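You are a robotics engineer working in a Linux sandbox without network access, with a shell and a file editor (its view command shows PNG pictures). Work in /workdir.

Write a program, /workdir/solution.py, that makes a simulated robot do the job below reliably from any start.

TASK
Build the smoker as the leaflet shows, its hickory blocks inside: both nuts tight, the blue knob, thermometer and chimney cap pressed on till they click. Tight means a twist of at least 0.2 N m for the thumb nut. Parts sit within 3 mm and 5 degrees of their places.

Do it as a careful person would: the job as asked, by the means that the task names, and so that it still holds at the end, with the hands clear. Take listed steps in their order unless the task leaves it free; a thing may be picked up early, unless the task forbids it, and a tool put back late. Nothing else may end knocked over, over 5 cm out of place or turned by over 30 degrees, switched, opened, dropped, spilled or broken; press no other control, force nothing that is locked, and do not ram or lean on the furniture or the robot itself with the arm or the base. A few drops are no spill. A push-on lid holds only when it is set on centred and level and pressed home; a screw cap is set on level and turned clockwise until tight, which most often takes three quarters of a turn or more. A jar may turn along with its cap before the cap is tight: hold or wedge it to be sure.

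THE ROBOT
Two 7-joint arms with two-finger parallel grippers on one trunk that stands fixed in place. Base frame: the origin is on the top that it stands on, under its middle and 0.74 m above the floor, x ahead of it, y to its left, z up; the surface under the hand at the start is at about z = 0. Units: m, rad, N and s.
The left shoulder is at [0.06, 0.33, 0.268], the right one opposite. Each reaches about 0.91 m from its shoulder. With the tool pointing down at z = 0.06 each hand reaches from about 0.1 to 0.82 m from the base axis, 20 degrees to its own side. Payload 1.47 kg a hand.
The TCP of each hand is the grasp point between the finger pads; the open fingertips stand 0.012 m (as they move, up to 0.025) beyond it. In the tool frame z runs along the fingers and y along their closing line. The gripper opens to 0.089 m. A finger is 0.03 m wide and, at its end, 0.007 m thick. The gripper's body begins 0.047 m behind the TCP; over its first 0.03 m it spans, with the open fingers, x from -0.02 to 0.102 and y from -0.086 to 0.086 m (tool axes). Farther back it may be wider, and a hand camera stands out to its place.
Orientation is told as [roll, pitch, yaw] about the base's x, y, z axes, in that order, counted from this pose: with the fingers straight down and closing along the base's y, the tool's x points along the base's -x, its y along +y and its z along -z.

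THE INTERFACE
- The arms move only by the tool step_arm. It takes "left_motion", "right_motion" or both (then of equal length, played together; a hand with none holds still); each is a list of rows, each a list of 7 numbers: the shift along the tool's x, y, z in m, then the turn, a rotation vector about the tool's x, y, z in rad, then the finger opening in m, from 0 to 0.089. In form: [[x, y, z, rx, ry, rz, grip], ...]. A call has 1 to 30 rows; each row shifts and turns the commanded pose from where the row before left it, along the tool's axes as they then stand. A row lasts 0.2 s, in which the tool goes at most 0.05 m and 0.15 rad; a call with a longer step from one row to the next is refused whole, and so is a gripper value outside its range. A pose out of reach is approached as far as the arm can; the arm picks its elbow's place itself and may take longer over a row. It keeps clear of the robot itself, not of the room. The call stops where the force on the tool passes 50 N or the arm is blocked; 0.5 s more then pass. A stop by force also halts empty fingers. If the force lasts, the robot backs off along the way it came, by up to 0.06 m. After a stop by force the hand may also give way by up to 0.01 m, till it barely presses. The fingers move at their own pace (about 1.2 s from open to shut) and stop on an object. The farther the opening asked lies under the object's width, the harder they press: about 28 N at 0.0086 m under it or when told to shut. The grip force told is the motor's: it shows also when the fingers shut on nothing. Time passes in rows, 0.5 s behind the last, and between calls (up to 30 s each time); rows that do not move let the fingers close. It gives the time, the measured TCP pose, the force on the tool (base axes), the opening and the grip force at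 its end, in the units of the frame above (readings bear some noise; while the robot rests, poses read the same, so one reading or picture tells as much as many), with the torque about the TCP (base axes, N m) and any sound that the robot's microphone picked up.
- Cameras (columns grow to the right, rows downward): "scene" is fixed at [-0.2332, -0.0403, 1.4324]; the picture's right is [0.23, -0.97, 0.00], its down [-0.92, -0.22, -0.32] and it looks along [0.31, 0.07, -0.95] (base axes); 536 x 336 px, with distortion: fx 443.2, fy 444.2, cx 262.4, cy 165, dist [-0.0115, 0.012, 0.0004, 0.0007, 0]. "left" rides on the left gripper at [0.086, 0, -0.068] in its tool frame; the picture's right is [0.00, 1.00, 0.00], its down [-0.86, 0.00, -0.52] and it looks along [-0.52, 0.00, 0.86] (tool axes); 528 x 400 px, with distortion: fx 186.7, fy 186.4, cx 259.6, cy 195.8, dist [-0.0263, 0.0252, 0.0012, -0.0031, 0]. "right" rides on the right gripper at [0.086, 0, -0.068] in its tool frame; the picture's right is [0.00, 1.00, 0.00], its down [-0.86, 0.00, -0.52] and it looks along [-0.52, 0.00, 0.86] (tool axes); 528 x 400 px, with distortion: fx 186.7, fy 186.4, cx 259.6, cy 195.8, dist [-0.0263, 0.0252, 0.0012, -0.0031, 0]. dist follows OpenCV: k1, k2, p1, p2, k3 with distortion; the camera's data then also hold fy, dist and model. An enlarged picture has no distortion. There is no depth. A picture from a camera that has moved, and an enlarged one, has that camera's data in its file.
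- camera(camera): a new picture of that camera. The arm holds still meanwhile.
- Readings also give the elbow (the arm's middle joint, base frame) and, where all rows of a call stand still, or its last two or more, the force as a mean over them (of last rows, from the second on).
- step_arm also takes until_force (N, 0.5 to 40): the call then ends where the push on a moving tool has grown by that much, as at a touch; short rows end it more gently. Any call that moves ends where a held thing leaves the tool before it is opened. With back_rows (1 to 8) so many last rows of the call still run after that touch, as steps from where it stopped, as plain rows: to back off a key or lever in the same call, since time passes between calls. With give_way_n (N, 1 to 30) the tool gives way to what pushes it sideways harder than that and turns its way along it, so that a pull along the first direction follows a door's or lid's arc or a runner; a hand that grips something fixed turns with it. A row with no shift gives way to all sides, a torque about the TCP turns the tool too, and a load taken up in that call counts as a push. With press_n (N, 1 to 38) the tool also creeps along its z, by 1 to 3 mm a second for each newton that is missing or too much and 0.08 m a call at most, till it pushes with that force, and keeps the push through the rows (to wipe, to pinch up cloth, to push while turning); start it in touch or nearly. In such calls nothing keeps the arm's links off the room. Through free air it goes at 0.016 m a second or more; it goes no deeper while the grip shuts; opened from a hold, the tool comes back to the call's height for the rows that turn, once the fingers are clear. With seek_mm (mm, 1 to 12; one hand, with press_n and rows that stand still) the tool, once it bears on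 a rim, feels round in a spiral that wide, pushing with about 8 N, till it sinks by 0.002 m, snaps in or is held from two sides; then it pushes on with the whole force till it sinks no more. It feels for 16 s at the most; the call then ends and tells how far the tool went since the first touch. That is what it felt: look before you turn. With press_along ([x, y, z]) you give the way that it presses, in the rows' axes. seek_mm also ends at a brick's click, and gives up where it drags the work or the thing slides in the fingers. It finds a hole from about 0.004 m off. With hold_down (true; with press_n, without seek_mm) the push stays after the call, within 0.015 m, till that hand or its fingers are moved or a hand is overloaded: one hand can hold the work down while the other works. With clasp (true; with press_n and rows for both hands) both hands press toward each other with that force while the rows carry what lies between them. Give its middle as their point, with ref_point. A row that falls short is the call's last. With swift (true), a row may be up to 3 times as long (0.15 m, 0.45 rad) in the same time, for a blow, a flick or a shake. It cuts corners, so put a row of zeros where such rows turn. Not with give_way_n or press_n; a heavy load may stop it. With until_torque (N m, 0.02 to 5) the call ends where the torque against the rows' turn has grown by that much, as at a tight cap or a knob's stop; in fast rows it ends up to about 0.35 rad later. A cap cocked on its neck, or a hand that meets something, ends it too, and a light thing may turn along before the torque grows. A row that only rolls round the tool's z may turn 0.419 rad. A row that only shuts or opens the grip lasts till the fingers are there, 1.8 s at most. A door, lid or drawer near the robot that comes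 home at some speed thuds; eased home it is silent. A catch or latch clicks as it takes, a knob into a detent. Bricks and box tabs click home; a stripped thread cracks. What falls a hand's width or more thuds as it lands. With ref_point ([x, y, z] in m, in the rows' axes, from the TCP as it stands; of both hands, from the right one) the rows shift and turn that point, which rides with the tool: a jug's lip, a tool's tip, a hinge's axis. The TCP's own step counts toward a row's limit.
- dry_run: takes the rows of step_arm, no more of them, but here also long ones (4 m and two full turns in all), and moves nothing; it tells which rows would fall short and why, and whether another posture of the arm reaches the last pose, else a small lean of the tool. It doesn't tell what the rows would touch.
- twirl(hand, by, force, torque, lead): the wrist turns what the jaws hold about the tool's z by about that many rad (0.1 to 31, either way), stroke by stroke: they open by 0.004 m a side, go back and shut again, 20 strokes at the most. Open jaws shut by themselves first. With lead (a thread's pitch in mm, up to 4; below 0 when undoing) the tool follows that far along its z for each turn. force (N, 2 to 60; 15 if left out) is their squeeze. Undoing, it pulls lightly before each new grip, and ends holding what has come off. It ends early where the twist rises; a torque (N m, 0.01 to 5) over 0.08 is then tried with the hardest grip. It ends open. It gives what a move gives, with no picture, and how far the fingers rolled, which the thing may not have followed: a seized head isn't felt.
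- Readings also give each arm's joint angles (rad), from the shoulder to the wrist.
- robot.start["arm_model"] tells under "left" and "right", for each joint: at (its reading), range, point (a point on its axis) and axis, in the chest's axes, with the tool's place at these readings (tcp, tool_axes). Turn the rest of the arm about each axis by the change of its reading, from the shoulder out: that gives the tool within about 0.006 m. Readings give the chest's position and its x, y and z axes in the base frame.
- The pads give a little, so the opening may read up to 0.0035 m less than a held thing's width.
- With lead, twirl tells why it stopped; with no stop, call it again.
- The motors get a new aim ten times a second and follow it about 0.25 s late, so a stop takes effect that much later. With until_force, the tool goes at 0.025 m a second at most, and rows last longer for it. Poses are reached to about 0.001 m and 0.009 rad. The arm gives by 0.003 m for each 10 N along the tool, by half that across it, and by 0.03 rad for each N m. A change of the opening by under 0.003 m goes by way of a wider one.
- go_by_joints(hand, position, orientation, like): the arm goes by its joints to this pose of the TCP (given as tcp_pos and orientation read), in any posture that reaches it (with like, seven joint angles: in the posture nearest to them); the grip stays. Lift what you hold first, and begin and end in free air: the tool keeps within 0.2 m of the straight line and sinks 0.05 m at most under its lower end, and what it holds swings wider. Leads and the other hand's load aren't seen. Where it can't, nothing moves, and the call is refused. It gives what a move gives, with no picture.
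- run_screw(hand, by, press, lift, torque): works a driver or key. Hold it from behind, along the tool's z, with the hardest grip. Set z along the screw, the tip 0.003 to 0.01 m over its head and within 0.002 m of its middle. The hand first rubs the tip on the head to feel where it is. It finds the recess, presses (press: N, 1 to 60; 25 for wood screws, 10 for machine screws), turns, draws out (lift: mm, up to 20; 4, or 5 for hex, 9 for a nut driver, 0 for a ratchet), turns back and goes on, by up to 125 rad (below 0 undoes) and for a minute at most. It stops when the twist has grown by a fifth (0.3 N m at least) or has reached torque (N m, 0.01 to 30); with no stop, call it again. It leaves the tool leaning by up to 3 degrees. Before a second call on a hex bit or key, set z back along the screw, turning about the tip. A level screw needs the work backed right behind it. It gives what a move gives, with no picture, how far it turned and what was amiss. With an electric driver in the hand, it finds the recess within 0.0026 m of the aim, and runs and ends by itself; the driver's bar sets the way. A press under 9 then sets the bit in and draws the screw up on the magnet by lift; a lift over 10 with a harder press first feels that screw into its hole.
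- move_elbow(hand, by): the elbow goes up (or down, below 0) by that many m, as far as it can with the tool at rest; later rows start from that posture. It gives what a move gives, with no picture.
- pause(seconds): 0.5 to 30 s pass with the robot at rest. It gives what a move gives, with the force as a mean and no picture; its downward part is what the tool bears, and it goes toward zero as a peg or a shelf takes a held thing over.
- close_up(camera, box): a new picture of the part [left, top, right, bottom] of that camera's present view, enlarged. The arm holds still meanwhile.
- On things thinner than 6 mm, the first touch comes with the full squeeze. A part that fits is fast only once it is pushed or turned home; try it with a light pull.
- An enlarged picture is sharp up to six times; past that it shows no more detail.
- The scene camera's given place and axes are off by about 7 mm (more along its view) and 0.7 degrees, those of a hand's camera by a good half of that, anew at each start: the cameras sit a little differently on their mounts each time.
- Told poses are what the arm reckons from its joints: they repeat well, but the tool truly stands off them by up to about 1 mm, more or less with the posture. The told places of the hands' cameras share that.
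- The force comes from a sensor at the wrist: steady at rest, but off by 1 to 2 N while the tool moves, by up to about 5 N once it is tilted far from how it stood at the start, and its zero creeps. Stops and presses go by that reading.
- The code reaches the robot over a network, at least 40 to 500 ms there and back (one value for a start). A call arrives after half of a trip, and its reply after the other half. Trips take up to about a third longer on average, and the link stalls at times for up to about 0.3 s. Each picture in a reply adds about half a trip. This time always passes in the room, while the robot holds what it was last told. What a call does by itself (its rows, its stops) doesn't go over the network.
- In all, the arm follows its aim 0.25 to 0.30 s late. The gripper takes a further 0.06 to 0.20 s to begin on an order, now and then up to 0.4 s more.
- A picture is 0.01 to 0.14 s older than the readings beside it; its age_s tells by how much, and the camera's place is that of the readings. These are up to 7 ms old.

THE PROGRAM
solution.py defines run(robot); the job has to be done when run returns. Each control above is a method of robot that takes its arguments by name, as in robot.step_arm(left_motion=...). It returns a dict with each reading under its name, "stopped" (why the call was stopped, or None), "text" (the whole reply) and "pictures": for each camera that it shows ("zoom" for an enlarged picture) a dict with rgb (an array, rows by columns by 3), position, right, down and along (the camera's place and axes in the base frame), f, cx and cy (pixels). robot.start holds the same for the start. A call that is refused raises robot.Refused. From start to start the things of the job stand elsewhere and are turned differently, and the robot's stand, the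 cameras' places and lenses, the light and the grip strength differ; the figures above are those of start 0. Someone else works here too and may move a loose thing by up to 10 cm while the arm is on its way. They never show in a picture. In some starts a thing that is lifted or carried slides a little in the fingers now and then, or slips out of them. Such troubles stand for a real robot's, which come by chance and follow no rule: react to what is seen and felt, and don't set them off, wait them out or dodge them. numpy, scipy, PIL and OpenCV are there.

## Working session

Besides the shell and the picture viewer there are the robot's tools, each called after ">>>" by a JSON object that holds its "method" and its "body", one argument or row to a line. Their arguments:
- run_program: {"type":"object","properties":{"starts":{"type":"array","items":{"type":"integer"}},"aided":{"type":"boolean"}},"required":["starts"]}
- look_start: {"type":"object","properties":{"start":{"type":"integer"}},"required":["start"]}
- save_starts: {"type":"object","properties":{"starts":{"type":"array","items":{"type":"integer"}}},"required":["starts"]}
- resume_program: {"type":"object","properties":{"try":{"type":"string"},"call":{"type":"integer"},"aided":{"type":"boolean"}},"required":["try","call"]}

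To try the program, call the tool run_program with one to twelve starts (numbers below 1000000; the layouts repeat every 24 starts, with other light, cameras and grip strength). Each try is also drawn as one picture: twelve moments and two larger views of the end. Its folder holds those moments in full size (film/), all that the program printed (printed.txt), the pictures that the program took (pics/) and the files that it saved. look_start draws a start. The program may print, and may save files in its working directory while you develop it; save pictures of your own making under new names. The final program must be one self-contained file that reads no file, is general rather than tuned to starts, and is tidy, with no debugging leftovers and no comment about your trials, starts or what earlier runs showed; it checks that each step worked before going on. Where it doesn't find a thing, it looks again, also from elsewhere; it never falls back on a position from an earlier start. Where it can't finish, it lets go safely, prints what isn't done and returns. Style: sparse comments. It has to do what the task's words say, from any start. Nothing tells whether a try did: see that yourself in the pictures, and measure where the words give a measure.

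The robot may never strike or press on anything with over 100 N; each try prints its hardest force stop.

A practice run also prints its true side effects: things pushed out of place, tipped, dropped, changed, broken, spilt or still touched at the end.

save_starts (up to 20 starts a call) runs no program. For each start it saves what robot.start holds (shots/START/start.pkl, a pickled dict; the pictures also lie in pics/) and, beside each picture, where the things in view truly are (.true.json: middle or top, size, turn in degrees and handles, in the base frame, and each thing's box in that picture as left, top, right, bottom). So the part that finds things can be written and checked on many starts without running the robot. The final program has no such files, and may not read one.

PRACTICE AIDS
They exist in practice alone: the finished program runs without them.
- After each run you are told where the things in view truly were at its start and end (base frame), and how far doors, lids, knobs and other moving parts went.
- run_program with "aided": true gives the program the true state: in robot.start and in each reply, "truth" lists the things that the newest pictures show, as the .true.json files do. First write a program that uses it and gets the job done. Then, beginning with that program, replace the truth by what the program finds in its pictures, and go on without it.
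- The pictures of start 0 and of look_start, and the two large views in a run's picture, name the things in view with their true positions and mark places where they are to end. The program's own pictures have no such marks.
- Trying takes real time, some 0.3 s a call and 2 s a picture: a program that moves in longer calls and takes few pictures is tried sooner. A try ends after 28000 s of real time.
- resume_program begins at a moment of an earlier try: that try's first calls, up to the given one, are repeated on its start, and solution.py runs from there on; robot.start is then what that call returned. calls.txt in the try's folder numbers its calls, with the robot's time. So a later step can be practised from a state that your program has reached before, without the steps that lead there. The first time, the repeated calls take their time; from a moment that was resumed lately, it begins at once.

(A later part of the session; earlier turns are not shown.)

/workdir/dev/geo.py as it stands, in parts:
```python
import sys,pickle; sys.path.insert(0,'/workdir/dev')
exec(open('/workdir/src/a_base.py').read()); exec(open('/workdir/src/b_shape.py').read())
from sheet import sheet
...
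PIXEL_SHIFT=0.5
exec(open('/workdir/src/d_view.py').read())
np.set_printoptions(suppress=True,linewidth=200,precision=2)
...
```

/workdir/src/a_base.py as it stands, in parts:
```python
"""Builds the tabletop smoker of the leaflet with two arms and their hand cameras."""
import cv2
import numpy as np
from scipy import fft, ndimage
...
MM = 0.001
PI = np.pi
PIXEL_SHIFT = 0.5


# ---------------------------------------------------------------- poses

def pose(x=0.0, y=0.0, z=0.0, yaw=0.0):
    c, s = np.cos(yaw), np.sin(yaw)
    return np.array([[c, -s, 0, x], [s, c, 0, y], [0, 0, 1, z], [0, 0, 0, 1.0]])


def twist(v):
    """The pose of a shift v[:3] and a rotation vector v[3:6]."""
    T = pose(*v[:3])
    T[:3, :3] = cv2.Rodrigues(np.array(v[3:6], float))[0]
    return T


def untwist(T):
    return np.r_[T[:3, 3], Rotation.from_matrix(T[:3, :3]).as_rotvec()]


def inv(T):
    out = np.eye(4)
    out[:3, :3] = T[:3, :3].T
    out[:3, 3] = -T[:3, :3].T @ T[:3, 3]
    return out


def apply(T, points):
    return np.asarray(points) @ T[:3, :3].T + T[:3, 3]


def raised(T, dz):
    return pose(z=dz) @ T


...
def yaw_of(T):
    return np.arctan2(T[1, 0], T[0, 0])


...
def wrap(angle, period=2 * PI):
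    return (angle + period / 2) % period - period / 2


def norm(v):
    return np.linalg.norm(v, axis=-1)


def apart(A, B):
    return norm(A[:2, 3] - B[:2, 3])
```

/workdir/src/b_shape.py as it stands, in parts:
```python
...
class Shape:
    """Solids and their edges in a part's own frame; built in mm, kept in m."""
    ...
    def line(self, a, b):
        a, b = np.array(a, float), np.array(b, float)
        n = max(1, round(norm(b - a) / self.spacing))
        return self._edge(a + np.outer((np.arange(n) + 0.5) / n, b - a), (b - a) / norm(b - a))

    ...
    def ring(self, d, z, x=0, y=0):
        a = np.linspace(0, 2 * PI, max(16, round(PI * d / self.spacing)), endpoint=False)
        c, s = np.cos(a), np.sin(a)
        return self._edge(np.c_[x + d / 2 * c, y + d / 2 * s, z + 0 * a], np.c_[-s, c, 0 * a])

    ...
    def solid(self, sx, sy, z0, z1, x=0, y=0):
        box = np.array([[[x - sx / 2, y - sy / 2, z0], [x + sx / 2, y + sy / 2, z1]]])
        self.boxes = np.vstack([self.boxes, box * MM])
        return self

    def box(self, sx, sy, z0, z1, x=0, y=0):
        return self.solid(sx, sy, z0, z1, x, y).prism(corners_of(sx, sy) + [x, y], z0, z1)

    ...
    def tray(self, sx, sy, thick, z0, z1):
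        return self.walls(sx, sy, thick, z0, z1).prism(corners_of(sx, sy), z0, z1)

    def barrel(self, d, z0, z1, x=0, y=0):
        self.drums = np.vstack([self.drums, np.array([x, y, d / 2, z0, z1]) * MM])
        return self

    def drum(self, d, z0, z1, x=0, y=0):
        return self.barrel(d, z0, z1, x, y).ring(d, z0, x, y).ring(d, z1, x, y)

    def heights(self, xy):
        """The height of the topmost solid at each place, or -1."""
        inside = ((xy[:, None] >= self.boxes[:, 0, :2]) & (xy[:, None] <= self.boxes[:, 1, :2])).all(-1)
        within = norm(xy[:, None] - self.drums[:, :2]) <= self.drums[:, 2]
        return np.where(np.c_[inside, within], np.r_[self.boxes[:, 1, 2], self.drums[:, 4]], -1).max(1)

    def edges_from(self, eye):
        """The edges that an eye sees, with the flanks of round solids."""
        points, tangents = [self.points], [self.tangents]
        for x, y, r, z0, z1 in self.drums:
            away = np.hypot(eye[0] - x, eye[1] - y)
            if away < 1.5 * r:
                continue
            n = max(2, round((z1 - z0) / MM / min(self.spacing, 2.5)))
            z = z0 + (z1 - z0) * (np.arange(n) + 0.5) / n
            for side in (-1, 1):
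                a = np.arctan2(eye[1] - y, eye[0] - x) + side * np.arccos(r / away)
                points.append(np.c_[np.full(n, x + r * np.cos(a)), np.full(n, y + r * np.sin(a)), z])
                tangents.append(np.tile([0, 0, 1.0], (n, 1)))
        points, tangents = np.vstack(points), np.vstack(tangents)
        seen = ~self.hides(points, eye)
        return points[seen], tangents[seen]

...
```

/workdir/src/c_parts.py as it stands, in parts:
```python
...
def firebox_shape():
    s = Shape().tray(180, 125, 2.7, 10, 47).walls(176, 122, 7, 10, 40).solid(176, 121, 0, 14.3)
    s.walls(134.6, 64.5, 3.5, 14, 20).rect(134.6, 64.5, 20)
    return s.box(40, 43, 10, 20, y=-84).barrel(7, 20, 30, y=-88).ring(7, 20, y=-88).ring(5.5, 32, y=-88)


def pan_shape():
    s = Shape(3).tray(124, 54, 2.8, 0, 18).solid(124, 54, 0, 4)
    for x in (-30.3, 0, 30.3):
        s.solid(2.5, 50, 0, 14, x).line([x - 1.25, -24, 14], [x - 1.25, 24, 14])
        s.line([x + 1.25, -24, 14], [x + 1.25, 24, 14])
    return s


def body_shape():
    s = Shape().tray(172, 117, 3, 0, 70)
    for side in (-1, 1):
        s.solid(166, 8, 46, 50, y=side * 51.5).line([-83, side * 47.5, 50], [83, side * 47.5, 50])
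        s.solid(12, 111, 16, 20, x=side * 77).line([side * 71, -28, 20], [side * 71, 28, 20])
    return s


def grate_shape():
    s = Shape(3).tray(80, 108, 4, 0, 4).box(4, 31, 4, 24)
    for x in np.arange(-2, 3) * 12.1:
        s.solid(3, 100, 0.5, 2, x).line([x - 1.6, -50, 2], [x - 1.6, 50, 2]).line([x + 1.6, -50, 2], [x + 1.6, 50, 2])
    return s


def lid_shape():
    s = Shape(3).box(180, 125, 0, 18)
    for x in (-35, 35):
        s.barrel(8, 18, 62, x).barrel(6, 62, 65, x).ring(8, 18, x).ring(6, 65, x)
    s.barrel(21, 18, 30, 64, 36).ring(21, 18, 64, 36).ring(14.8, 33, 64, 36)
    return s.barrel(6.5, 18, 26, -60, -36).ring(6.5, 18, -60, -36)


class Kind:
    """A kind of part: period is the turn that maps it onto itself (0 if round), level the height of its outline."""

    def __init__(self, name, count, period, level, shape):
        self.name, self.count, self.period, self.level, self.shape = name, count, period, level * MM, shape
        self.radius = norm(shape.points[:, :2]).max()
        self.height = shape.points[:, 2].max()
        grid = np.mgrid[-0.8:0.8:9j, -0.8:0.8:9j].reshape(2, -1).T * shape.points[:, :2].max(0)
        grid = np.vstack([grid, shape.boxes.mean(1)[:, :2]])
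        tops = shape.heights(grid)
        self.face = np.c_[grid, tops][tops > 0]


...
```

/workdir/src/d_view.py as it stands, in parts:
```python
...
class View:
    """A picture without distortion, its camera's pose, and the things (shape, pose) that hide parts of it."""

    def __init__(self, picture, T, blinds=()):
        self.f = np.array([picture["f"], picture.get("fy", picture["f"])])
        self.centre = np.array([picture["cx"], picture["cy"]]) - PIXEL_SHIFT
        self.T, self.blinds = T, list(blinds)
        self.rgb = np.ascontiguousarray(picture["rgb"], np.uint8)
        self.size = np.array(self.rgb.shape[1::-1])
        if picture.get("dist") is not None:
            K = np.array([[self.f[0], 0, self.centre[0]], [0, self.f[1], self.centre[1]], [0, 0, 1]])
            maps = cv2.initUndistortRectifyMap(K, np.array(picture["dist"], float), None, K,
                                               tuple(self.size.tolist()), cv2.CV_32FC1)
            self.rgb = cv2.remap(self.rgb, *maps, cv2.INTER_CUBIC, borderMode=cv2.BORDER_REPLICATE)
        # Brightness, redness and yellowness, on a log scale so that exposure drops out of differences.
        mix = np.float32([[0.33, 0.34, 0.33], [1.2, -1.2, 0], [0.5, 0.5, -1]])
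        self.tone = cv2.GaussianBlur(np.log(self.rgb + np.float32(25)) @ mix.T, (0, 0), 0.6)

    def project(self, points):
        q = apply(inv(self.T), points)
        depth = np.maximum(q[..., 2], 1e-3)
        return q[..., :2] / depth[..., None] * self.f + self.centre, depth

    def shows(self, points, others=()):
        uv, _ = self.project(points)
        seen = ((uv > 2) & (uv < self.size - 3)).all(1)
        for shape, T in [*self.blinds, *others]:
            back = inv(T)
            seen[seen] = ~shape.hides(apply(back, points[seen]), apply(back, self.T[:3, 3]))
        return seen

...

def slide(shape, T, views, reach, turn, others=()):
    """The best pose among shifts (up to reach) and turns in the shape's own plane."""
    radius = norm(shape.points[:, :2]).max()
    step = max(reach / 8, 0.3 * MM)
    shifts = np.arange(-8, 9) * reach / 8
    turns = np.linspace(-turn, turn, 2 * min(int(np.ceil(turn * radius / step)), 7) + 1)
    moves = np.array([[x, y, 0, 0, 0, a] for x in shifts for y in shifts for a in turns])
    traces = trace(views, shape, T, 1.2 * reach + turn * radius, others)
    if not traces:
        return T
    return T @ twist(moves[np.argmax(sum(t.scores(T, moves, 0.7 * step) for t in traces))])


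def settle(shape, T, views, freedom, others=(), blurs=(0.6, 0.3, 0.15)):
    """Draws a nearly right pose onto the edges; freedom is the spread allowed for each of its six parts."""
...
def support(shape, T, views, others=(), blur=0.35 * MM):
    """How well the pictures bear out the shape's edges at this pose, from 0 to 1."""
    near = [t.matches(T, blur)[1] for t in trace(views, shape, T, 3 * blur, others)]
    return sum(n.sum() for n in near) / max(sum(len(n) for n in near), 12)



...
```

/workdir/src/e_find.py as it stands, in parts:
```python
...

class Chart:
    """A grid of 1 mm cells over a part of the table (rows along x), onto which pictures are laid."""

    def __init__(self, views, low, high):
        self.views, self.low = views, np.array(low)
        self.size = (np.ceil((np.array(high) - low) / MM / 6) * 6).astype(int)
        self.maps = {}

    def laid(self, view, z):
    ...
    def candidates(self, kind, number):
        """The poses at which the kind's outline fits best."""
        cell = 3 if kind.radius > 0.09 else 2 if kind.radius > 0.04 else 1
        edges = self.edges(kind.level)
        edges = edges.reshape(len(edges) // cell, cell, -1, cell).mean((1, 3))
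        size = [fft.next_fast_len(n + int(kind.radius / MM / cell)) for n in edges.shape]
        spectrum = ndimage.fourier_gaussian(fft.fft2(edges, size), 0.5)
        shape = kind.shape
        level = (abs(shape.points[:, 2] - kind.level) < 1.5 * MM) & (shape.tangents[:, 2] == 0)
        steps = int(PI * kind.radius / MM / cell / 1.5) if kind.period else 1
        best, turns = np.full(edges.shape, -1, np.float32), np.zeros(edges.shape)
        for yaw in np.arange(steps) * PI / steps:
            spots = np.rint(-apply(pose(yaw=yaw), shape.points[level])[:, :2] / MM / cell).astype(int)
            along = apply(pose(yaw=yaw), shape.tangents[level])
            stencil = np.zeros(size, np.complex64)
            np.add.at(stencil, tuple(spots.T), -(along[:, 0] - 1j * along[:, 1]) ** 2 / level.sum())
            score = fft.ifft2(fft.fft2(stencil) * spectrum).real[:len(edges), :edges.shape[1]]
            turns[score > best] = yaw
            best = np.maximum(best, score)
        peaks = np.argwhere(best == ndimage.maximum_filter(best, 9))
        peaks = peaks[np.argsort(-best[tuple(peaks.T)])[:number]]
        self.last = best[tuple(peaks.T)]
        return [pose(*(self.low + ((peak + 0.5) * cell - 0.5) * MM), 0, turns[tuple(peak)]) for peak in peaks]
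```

View /tmp/o.png

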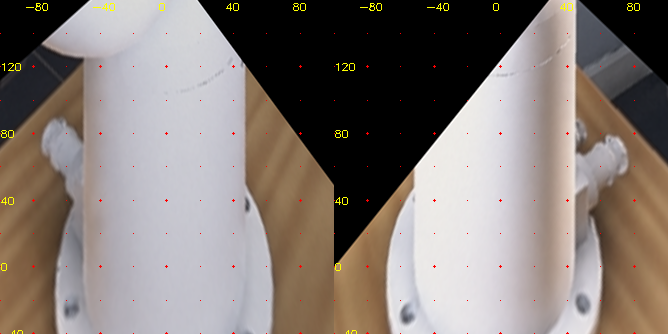

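```bash
cd /workdir && python3 - <<'E'
s=open('src/b_shape.py').read()
s=s.replace('''    def edges_from(self, eye):''','''    def gaps(self, points):
        """Each point's distance from the solids and from all that lies under them; below 0 inside."""
        out = np.maximum(self.boxes[:, 0, :2] - points[:, None, :2], points[:, None, :2] - self.boxes[:, 1, :2])
        beside = np.c_[norm(np.maximum(out, 0)) + np.minimum(out.max(-1), 0),
                       norm(points[:, None, :2] - self.drums[:, :2]) - self.drums[:, 2]]
        above = points[:, 2:] - np.r_[self.boxes[:, 1, 2], self.drums[:, 4]]
        return (np.hypot(np.maximum(beside, 0), np.maximum(above, 0)) + np.minimum(np.maximum(beside, above), 0)).min(1)

    def skin(self):
        """Points spread over the faces of the boxes, and the edge points."""
        points = [self.points]
        for low, high in self.boxes:
            counts = np.clip((high - low) / (7 * MM), 1, 7).astype(int) + 1
            grid = np.stack(np.meshgrid(*map(np.linspace, low, high, counts)), -1).reshape(-1, 3)
            points.append(grid[((grid == low) | (grid == high)).any(1)])
        return np.vstack(points)

    def edges_from(self, eye):''')
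open('src/b_shape.py','w').write(s)

s=open('src/c_parts.py').read()
s=s[:s.index('class Kind')]+'''class Grip:
    """A way to hold a part (mm): its width there, and how low the fingertips may come on it."""

    def __init__(self, width, floor, yaw=0.0, x=0, y=0, cost=0.0):
        self.width, self.cost = width * MM, cost
        self.T = pose(x * MM, y * MM, floor * MM, yaw)
        self.open = min(self.width + 10 * MM, WIDEST)

    def tool(self, lean):
        """The tool's pose on the part, leaning about the closing line."""
        middle = 8 * MM
        tip = (middle - 15 * MM * abs(np.sin(lean))) / np.cos(lean)
        return self.T @ twist([0, 0, middle, 0, lean, 0]) @ DOWN @ pose(z=tip - tip_depth(self.width))


class Kind:
    """A kind of part.

    period: the turn that maps it onto itself, 0 if it is round; level: the height of its outline;
    colour: the tones of its top less those of the table.
    """

    def __init__(self, name, count, period, level, colour, shape, *grips):
        self.name, self.count, self.period, self.level = name, count, period, level * MM
        self.colour, self.shape, self.grips = np.array(colour), shape, grips
        self.radius = norm(shape.points[:, :2]).max()
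        self.height = shape.points[:, 2].max()
        self.turns = [pose(yaw=yaw) for yaw in np.arange(0, 2 * PI - 0.01, period or PI / 12)]
        grid = np.mgrid[-0.8:0.8:9j, -0.8:0.8:9j].reshape(2, -1).T * shape.points[:, :2].max(0)
        grid = np.vstack([grid, shape.boxes.mean(1)[:, :2]])
        tops = shape.heights(grid)
        self.face = np.c_[grid, tops][tops > 0]


FIREBOX = Kind("firebox", 1, 2 * PI, 47, (-0.52, -0.22, -0.34), firebox_shape())
BODY = Kind("body", 1, PI, 70, (-0.22, 0.48, -0.03), body_shape(),
            Grip(3, 52.5, 0, y=57), Grip(3, 52.5, PI, y=57),
            Grip(3, 36, PI / 2, x=84.5, cost=3), Grip(3, 36, -PI / 2, x=84.5, cost=3))
LID = Kind("lid", 1, 2 * PI, 18, (-0.38, 0.74, 0.06), lid_shape(), Grip(78, 30, PI / 2), Grip(78, 30, -PI / 2))
DRIP_PAN = Kind("drip pan", 1, PI, 18, (0.19, -0.21, -0.36),
                Shape(3).tray(162, 56, 2.8, 0, 17.2).solid(162, 56, 0, 3.8).box(39, 3.6, 3.8, 29), Grip(3.6, 8))
WOOD_PAN = Kind("wood pan", 1, PI, 18, (0.02, -0.24, -0.41), pan_shape(), Grip(54, 8))
GRATE = Kind("grate", 2, PI, 3, (0.11, -0.18, -0.29), grate_shape(), Grip(4, 7, PI / 2))
BAR = Kind("bar", 1, PI, 12, (-0.2, 0.13, 0.08),
           Shape(2).box(96, 22, 0, 12).ring(9.5, 12, -35).ring(9.5, 12, 35), Grip(22, 2.5))
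PIPE = Kind("pipe", 1, 0, 55, (-0.17, -0.14, -0.26), Shape(2).drum(29, 4, 55).ring(22.3, 55).drum(36, 0, 4), Grip(29, 28))
THERMOMETER = Kind("thermometer", 1, 0, 20, (0.54, -0.23, -0.35),
                   Shape(2).drum(38, 9, 19.5).ring(35.5, 20).barrel(26, 0, 9).ring(26, 0), Grip(38, 6))
CAP = Kind("cap", 1, 0, 20, (-0.5, -0.25, -0.4),
           Shape(2).drum(42, 19, 21).drum(32, 7, 19).barrel(22, 0, 7).ring(22, 0), Grip(42, 10))
KNOB = Kind("knob", 1, 0, 20, (-0.17, -0.65, -1.05), Shape(2).barrel(26, 0, 20).ring(26.5, 0).ring(25, 21), Grip(26, 4))
NUT = Kind("nut", 2, 0, 15, (-0.54, -0.22, -0.39),
           Shape(2).drum(26.3, 4, 15).ring(8.6, 15).barrel(16, 0, 4).ring(16, 0), Grip(26.3, 3.5))
SPACER = Kind("spacer", 2, 0, 20, (0.11, -0.19, -0.33), Shape(2).drum(18, 0, 20).ring(9, 20), Grip(18, 4))
BLOCK = Kind("block", 4, PI, 27, (-0.02, 0.06, 0.06), Shape(2).box(24, 44, 0, 27), Grip(44, 16.5), Grip(24, 16.5, PI / 2))
KIT = [FIREBOX, BODY, LID, DRIP_PAN, WOOD_PAN, GRATE, BAR, PIPE, THERMOMETER, CAP, KNOB, NUT, SPACER, BLOCK]


class Step:
    """A step of the leaflet: a part, the part that it goes on, its seat there (mm) and how it is made fast."""

    def __init__(self, kind, base, x, y, z, fastening=None):
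        self.kind, self.base, self.seat, self.fastening = kind, base, pose(x * MM, y * MM, z * MM), fastening


STEPS = [
    Step(KNOB, FIREBOX, 0, -88, 20, "click"),
    Step(WOOD_PAN, FIREBOX, 0, 0, 14.3),
    *(Step(BLOCK, WOOD_PAN, x, 0, 4) for x in (-45.4, -15.15, 15.15, 45.4)),
    Step(BODY, FIREBOX, 0, 0, 40),
    Step(DRIP_PAN, BODY, 0, 0, 20),
    *(Step(GRATE, BODY, x, 0, 50) for x in (-42, 42)),
    Step(LID, BODY, 0, 0, 60),
    *(Step(SPACER, LID, x, 0, 18) for x in (-35, 35)),
    Step(BAR, LID, 0, 0, 38),
    *(Step(NUT, LID, x, 0, 50, "thread") for x in (-35, 35)),
    Step(THERMOMETER, LID, -60, -36, 18, "click"),
    Step(PIPE, LID, 64, 36, 18),
    Step(CAP, PIPE, 0, 0, 48, "click"),
]
'''
open('src/c_parts.py','w').write(s)

s=open('src/a_base.py').read()
s=s.replace('PIXEL_SHIFT = 0.5\n','''PIXEL_SHIFT = 0.5
WIDEST = 0.089
DOWN = np.diag([-1.0, 1, -1, 1])


class Trouble(Exception):
    """A step did not come off."""
''')
s=s.replace('import cv2\n','from functools import lru_cache\n\nimport cv2\n')
open('src/a_base.py','w').write(s)

s=open('src/e_find.py').read()
s=s[:s.index('        self.last = ')]+'''        return [(best[tuple(peak)], pose(*(self.low + ((peak + 0.5) * cell - 0.5) * MM), 0, turns[tuple(peak)]))
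                for peak in peaks]

    def sightings(self, kind):
        """Things of this kind that may be there, each with a score."""
        found = []
        for score, T in self.candidates(kind, 40 if kind in (BLOCK, BAR) else 10):
            views = [view for view in self.views if view.shows(apply(T, kind.face)).mean() > 0.6]
            views = sorted(views, key=lambda view: apart(view.T, T))[:4]
            if views and (doubt := off_colour(kind, T, views)) < 0.6:
                T = settle(kind.shape, right_way_round(kind, T, views), views, LYING, blurs=(1.2, 0.6))
                found.append((score + support(kind.shape, T, views) - doubt, Thing(kind, T)))
        return found


class Thing:
    def __init__(self, kind, T):
        self.kind, self.shape, self.T = kind, kind.shape, T

    def covers(self, other):
        points = apply(inv(self.T) @ other.T, 0.85 * other.shape.points)
        return (self.shape.heights(points[:, :2]) > 0).any()


def right_way_round(kind, T, views):
    if kind.period < 2 * PI:
        return T
    return max((T, T @ pose(yaw=PI)), key=lambda turned: support(kind.shape, turned, views, blur=MM))


def wood_tone(views):
    tones = np.vstack([view.tone[::8, ::8].reshape(-1, 3) for view in views])
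    wood = np.median(tones[tones[:, 2] >= np.median(tones[:, 2])], 0)
    for _ in range(5):
        wood = np.median(tones[np.argsort(norm((tones - wood)[:, 1:]))[:len(tones) // 3]], 0)
    return wood


def off_colour(kind, T, views):
    """How unlike this kind of part on the bare table the colours at that place are."""
    turn, radius = np.arange(48) * 2.4, kind.radius + np.linspace(8, 30, 48) * MM
    around = np.c_[radius * np.cos(turn), radius * np.sin(turn), 0 * turn]
    colours = []
    for view in views:
        spots = [points[view.shows(points, [(kind.shape, T)])] for points in (apply(T, kind.face), apply(T, around))]
        if len(spots[0]) > 1 and len(spots[1]) > 4:
            face, ground = (view.tones(view.project(points)[0][None])[0] - view.wood for points in spots)
            ground = np.median(ground[np.argsort(norm(ground[:, 1:]))[:len(ground) // 2]], 0)
            colours.append(np.r_[np.median(face, 0) - ground - kind.colour, ground[1:]])
    hue = 0.08 + 0.2 * norm(kind.colour[1:])
    return 0.1 * norm(np.median(colours, 0) / [0.25, hue, hue, 0.12, 0.12]) ** 2 if colours else np.inf
'''
s=s.replace('class Chart:','LYING = np.array([3 * MM, 3 * MM, 0, 0, 0, 0.1])\n\n\nclass Chart:')
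open('src/e_find.py','w').write(s)

s=open('src/d_view.py').read()
s=s.replace('''    def __init__(self, picture, T, blinds=()):''','''    def __init__(self, picture, T, blinds=(), wood=None):''').replace('self.T, self.blinds = T, list(blinds)','self.T, self.blinds, self.wood = T, list(blinds), wood')
s=s.replace('''def slide(shape, T, views, reach, turn, others=()):
    """The best pose among shifts (up to reach) and turns in the shape's own plane."""
    radius = norm(shape.points[:, :2]).max()''','''def slide(shape, T, views, reach, turn, others=(), axes=np.eye(3)):
    """The best pose among shifts (up to reach) along the first two axes and turns about the third."""
    radius = norm(shape.points @ axes[:2].T).max()''')
s=s.replace("moves = np.array([[x, y, 0, 0, 0, a] for x in shifts for y in shifts for a in turns])","grid = np.stack(np.meshgrid(shifts, shifts, turns), -1).reshape(-1, 3)\n    moves = np.c_[grid[:, :2] @ axes[:2], grid[:, 2:] * axes[2]]")
open('src/d_view.py','w').write(s)
E
cat > src/f_arm.py <<'E'


# ---------------------------------------------------------------- the arms

MOUNT = twist([0.0865, 0, -0.068, -0.4255, -0.4255, 1.5285])
PILLAR = Shape().barrel(128, 0, 12).barrel(96, 0, 320).solid(70, 60, 0, 45, x=-75)
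MAST = (Shape().barrel(120, 0, 1500), pose(x=-0.075))


def tip_depth(width):
    return np.sqrt(0.055 ** 2 - (width / 2 - 0.008) ** 2) - 0.0294


@lru_cache(maxsize=None)
def gripper(width_mm):
    """The gripper's shape in the tool frame, and points on it."""
    s, tip, half = Shape(), tip_depth(width_mm * MM) / MM, width_mm / 2
    for side in (-1, 1):
        for across, thick, start, end in ((31, 7.5, 0, 40), (16, 14, 8, 40), (30, 20, 40, 55), (30, 36, 50, 65),
                                          (30, 53, 60, 85)):
            s.solid(across, thick, tip - end, tip - start, y=side * (half + thick / 2))
    s.solid(50, 104, -100, -47, x=5).solid(76, 104, -190, -100).solid(25, 34, -122, -82, x=-45)
    camera = Shape().solid(38, 32, -100, -62, x=91).solid(35, 32, -125, -90, x=55)
    return s, np.vstack([s.skin(), camera.skin()])


class Chain:
    """An arm's kinematics."""

    def __init__(self, model, chest):
        self.rest, self.limits = np.array(model["at"]), np.array(model["range"]).T
        self.points = apply(chest, model["point"])
        axes = np.array(model["axis"]) @ chest[:3, :3].T
        self.axes = axes / norm(axes)[:, None]
        self.tool = chest @ twist([*model["tcp"], *Rotation.from_matrix(np.transpose(model["tool_axes"])).as_rotvec()])
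        self.shoulder = self.points[0]

    def forward(self, q):
        """The tool's pose, and the points and axes of the joints."""
        T, points, axes = np.eye(4), [], []
        for point, axis, angle in zip(self.points, self.axes, q - self.rest):
            points.append(apply(T, point))
            axes.append(T[:3, :3] @ axis)
            turn = twist([0, 0, 0, *(axis * angle)])
            turn[:3, 3] = point - turn[:3, :3] @ point
            T = T @ turn
        return T @ self.tool, np.array(points), np.array(axes)

    def solve(self, T):
        """The posture that reaches this pose with the elbow straight up, or None."""
        wrist = apply(T, [0, 0, -0.25]) - self.shoulder
        bearing, sense = np.arctan2(wrist[1], wrist[0]), self.axes[0, 2]
        if norm(wrist) > 0.74:
            return None
        q = np.array([sense * bearing, 0, 0, 2, 0, 1.2, wrap(sense * (bearing - yaw_of(T)))])
        for _ in range(25):
            now, points, axes = self.forward(q)
            error = np.r_[T[:3, 3] - now[:3, 3], cv2.Rodrigues(T[:3, :3] @ now[:3, :3].T)[0].ravel()]
            if norm(error) < 2e-4:
                q[6] = wrap(q[6])
                return q if self.room(q) > 0.03 else None
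            J = np.delete(np.c_[np.cross(axes, now[:3, 3] - points), axes].T, 2, 1)
            step = np.linalg.solve(J.T @ J + 1e-5 * np.eye(6), J.T @ error)
            q += np.insert(step, 2, 0) / max(1, 2 * abs(step).max())
        return None

    def room(self, q):
        """How far (rad) the posture is from the joints' limits and from the stretched arm."""
        return min((q - self.limits[0]).min(), (self.limits[1] - q).min(), (q[3] - 0.55) / 2)

    def bones(self, q):
        """Points along the arm, from near the elbow to the fingers and the camera."""
        T, points, _ = self.forward(q)
        stops = [(points[1] + points[3]) / 2, points[3], points[5], points[6], T[:3, 3], apply(T, MOUNT[:3, 3])]
        return np.vstack([np.linspace(a, b, 5) for a, b in zip(stops, stops[1:])])


class Arm:
    def __init__(self, robot, side):
        self.robot, self.side, self.outward = robot, side, 1 if side == "left" else -1
        chest = pose(*robot.start["chest position"])
        chest[:3, :3] = np.transpose(robot.start["chest axes"])
        self.chain = Chain(robot.start["arm_model"][side], chest)
        self.lens = robot.start["pictures"][side]
        self.read(robot.start)
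        self.aim, self.opening = self.T, WIDEST
        self.shift, self.correction, self.wood = np.eye(4), np.eye(4), None
        self.calibrated = False
        self.load = self.hold = None

    def read(self, reply):
        self.T = pose(*reply[self.side + "_tcp_pos"])
        self.T[:3, :3] = Rotation.from_euler("xyz", reply[self.side + "_orientation"]).as_matrix() @ DOWN[:3, :3]
        self.q = np.array(reply[self.side + "_joint angles"])
        self.width = reply[self.side + "_grip_width"]
        self.force = np.array(reply[self.side + "_contact_force"])
        self.stopped, self.text = reply["stopped"], reply["text"]

    def rows(self, moves, **options):
        rows = [[*map(float, move), float(self.opening)] for move in moves]
        self.read(self.robot.step_arm(**{self.side + "_motion": rows}, **options))

    def glide(self, T, pace=0.025, **options):
        """Goes straight to a pose; tells whether it got there."""
        whole = untwist(inv(self.aim) @ T)
        n = min(int(max(norm(whole[:3]) / pace, norm(whole[3:]) / 0.1)) + 1, 30)
        self.rows([np.r_[whole[:3] @ twist(whole * k / n)[:3, :3], whole[3:]] / n for k in range(n)], **options)
        if self.stopped:
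            gone = apply(inv(self.aim), self.T[:3, 3]) @ whole[:3] / (whole[:3] @ whole[:3] + 1e-12)
            T = self.aim @ twist(whole * gone) if "until_force" in options else self.T
        self.aim = T
        return not self.stopped

    def hop(self, T):
        posture = self.chain.solve(T)
        if posture is None:
            raise Trouble("a pose is out of reach")
        angles = Rotation.from_matrix((T @ DOWN)[:3, :3]).as_euler("xyz")
        self.read(self.robot.go_by_joints(hand=self.side, position=T[:3, 3].tolist(), orientation=angles.tolist(),
                                          like=posture.tolist()))
        self.aim = self.T if self.stopped else T
        return not self.stopped

    def fingers(self, opening):
        self.opening = opening
        self.rows(np.zeros((2, 6)))

    def view(self, box, blinds):
        picture = self.robot.close_up(camera=self.side, box=[int(edge) for edge in box])["pictures"]["zoom"]
        axes = Rotation.from_matrix(np.c_[picture["right"], picture["down"], picture["along"]])
        T = self.shift @ twist([*picture["position"], *axes.as_rotvec()]) @ self.correction
        return View(picture, T, [(gripper(round(self.width / MM))[0], self.T), *blinds], self.wood)

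    def view_of(self, points, blinds, margin=8 * MM):
        """An enlarged picture of these points."""
        lens, size = self.lens, np.array(self.lens["rgb"].shape[1::-1])
        seen = apply(inv(self.T @ MOUNT @ self.correction), points)
        depth = np.maximum(seen[:, 2:], 0.02)
        uv, rim = seen[:, :2] / depth * lens["f"] + [lens["cx"], lens["cy"]], margin * lens["f"] / depth
        low, high = np.clip((uv - rim).min(0), 0, size), np.clip((uv + rim).max(0), 0, size)
        half = size / 2 * max(((high - low) / size).max(), 0.17)
        middle = np.clip((low + high) / 2, half, size - half)
        return self.view([*(middle - half), *(middle + half)], blinds)
E
cat > src/g_table.py <<'E'


# ---------------------------------------------------------------- what stands where

class Table:
    """The parts, the robot's own pillars, and hills that stand in for everything that is not bare table."""

    LOW, HIGH, CELL = np.array([-0.12, -0.96]), np.array([0.78, 0.96]), 6 * MM

    def __init__(self, arms):
        self.fixtures = [MAST] + [(PILLAR, pose(*arm.chain.shoulder[:2])) for arm in arms]
        self.loose, self.smoker = [], []
        self.spots = self.LOW + (np.moveaxis(np.indices(np.rint((self.HIGH - self.LOW) / self.CELL).astype(int)), 0, -1)
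                                 + 0.5) * self.CELL
        self.hills = np.where(self.spots[..., 0] > 0.62, 0.3, 0.1)
        self.elbow_room = np.zeros(self.hills.shape)

    def solids(self, but=None):
        return [(thing.shape, thing.T) for thing in self.loose + self.smoker if thing is not but]

    def missing(self):
        known = [thing.kind for thing in self.loose + self.smoker]
        return [kind for kind in KIT if known.count(kind) < kind.count]

    def enter(self, sightings):
        """Takes in the surest sightings of missing parts."""
        for score, new in sorted(sightings, key=lambda sighting: -sighting[0]):
            taken = any(old.covers(new) or new.covers(old) for old in self.loose + self.smoker)
            if score > 0.8 and new.kind in self.missing() and not taken:
                (self.smoker if new.kind is FIREBOX else self.loose).append(new)

    def map_out(self, views):
        points = np.c_[self.spots.reshape(-1, 2), np.zeros(self.hills.size)]
        bare = np.zeros(len(points), bool)
        for view in views:
            tones = view.tones(view.project(points)[0].reshape(*self.hills.shape, 2)).reshape(-1, 3)
            bare |= view.shows(points) & (norm((tones - view.wood)[:, 1:]) < 0.1)
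        for shape, T in self.solids() + self.fixtures:
            bare |= shape.gaps(apply(inv(T), points)) < 12 * MM
        patches, _ = ndimage.label(ndimage.median_filter(bare.reshape(self.hills.shape), 5))
        bare = patches == np.argmax(np.bincount(patches.ravel())[1:]) + 1
        depth = ndimage.distance_transform_edt(~bare) * self.CELL
        self.hills = np.where(bare, 0, np.minimum(0.05 + 2 * depth, 0.3))
        self.elbow_room = ndimage.distance_transform_edt(bare) * self.CELL

    def over_hills(self, points):
        cells = np.clip(((points[:, :2] - self.LOW) / self.CELL).astype(int), 0, np.array(self.hills.shape) - 1)
        hills = self.hills[tuple(cells.T)]
        return (points[:, 2] - hills)[hills > 0].min(initial=1)

    def gap(self, points, but=None, enough=0.05):
        """The least distance of these points from the parts and pillars."""
        for shape, T in self.solids(but) + self.fixtures:
            near = points[norm(points[:, :2] - T[:2, 3]) < shape.reach() + enough]
            if len(near):
                enough = min(enough, shape.gaps(apply(inv(T), near)).min())
        return enough

    def free_spots(self, thing):
        spots = self.spots[::5, ::5][self.elbow_room[::5, ::5] > thing.kind.radius + 0.02]
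        room = thing.kind.radius + 0.025
        return [spot for spot in spots if self.gap(np.array([[*spot, 0]]), thing, room) >= room]


class Carry:
    """Who takes a part how, from which of its like poses to which."""

    def __init__(self, arm, grip, lean):
        self.arm, self.grip, self.lean, self.tool = arm, grip, lean, grip.tool(lean)
        self.cost = grip.cost + abs(lean) * 3 + lean ** 2 * 6
        self.source = self.target = None

    def strain(self, table, thing, T):
        """How awkward it is to have the hand on the part at this pose."""
        tool, chain = T @ self.tool, self.arm.chain
        q = chain.solve(tool)
        if q is None or chain.solve(raised(tool, 0.08)) is None:
            return np.inf
        points = apply(tool, gripper(round(self.grip.open / MM))[1])
        gap = table.gap(points, thing, 12 * MM) / MM
        return ((12 - gap) ** 2 / 30 + 8 * max(1.5 - gap, 0) + min(max(-table.over_hills(points), 0) / 0.01, 12)
                + 8 * max(0.25 - chain.room(q), 0) + 0.1 * abs(q[6]))

    def easiest(self, table, thing, T, turns=None):
        return min(((self.strain(table, thing, T @ turn), T @ turn) for turn in turns or thing.kind.turns),
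                   key=lambda option: option[0])


def plan(table, arms, thing, seat, upright):
    """The easiest carry to the seat, or else to a free spot from which the seat can be reached; and which it is."""
    picks, places, best = [], [], (np.inf, None)
    for lean in np.radians([0, 10, -10, 20, -20, 30, -30, 40, -40, 50, -50]):
        for carry in (Carry(arm, grip, lean) for arm in arms for grip in thing.kind.grips):
            if carry.cost > best[0]:
                continue
            pick, carry.source = carry.easiest(table, thing, thing.T)
            place, carry.target = (np.inf, None) if upright and lean else carry.easiest(table, thing, seat)
            picks.append((carry.cost + pick, carry))
            places.append((carry.cost + place, carry))
            best = min(best, (carry.cost + pick + place, carry), key=lambda option: option[0])
    (pick, first), (place, second) = (min(options, key=lambda option: option[0]) for options in (picks, places))
    if pick + place + 4 < best[0]:
        turns = [pose(yaw=yaw) for yaw in np.arange(12) * PI / 6]
        spots = sorted(table.free_spots(thing), key=lambda spot: 0.3 * norm(spot - thing.T[:2, 3]) + sum(
            abs(norm(spot - carry.arm.chain.shoulder[:2]) - 0.4) for carry in (first, second)))
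        for spot in spots[:12]:
            down, T = first.easiest(table, thing, pose(*spot), turns)
            if down + second.easiest(table, thing, T)[0] < 3:
                first.target = T
                return first, False
    if best[0] > 60:
        raise Trouble(f"no hand can get at the {thing.kind.name}")
    return best[1], True
E
python3 - <<'E'
s=open('/workdir/src/b_shape.py').read()
s=s.replace('''    def heights(self, xy):''','''    def reach(self):
        return np.r_[norm(abs(self.boxes).max(1)[:, :2]), norm(self.drums[:, :2]) + self.drums[:, 2]].max()

    def heights(self, xy):''')
open('/workdir/src/b_shape.py','w').write(s)
E
```

```text
(no output)
```

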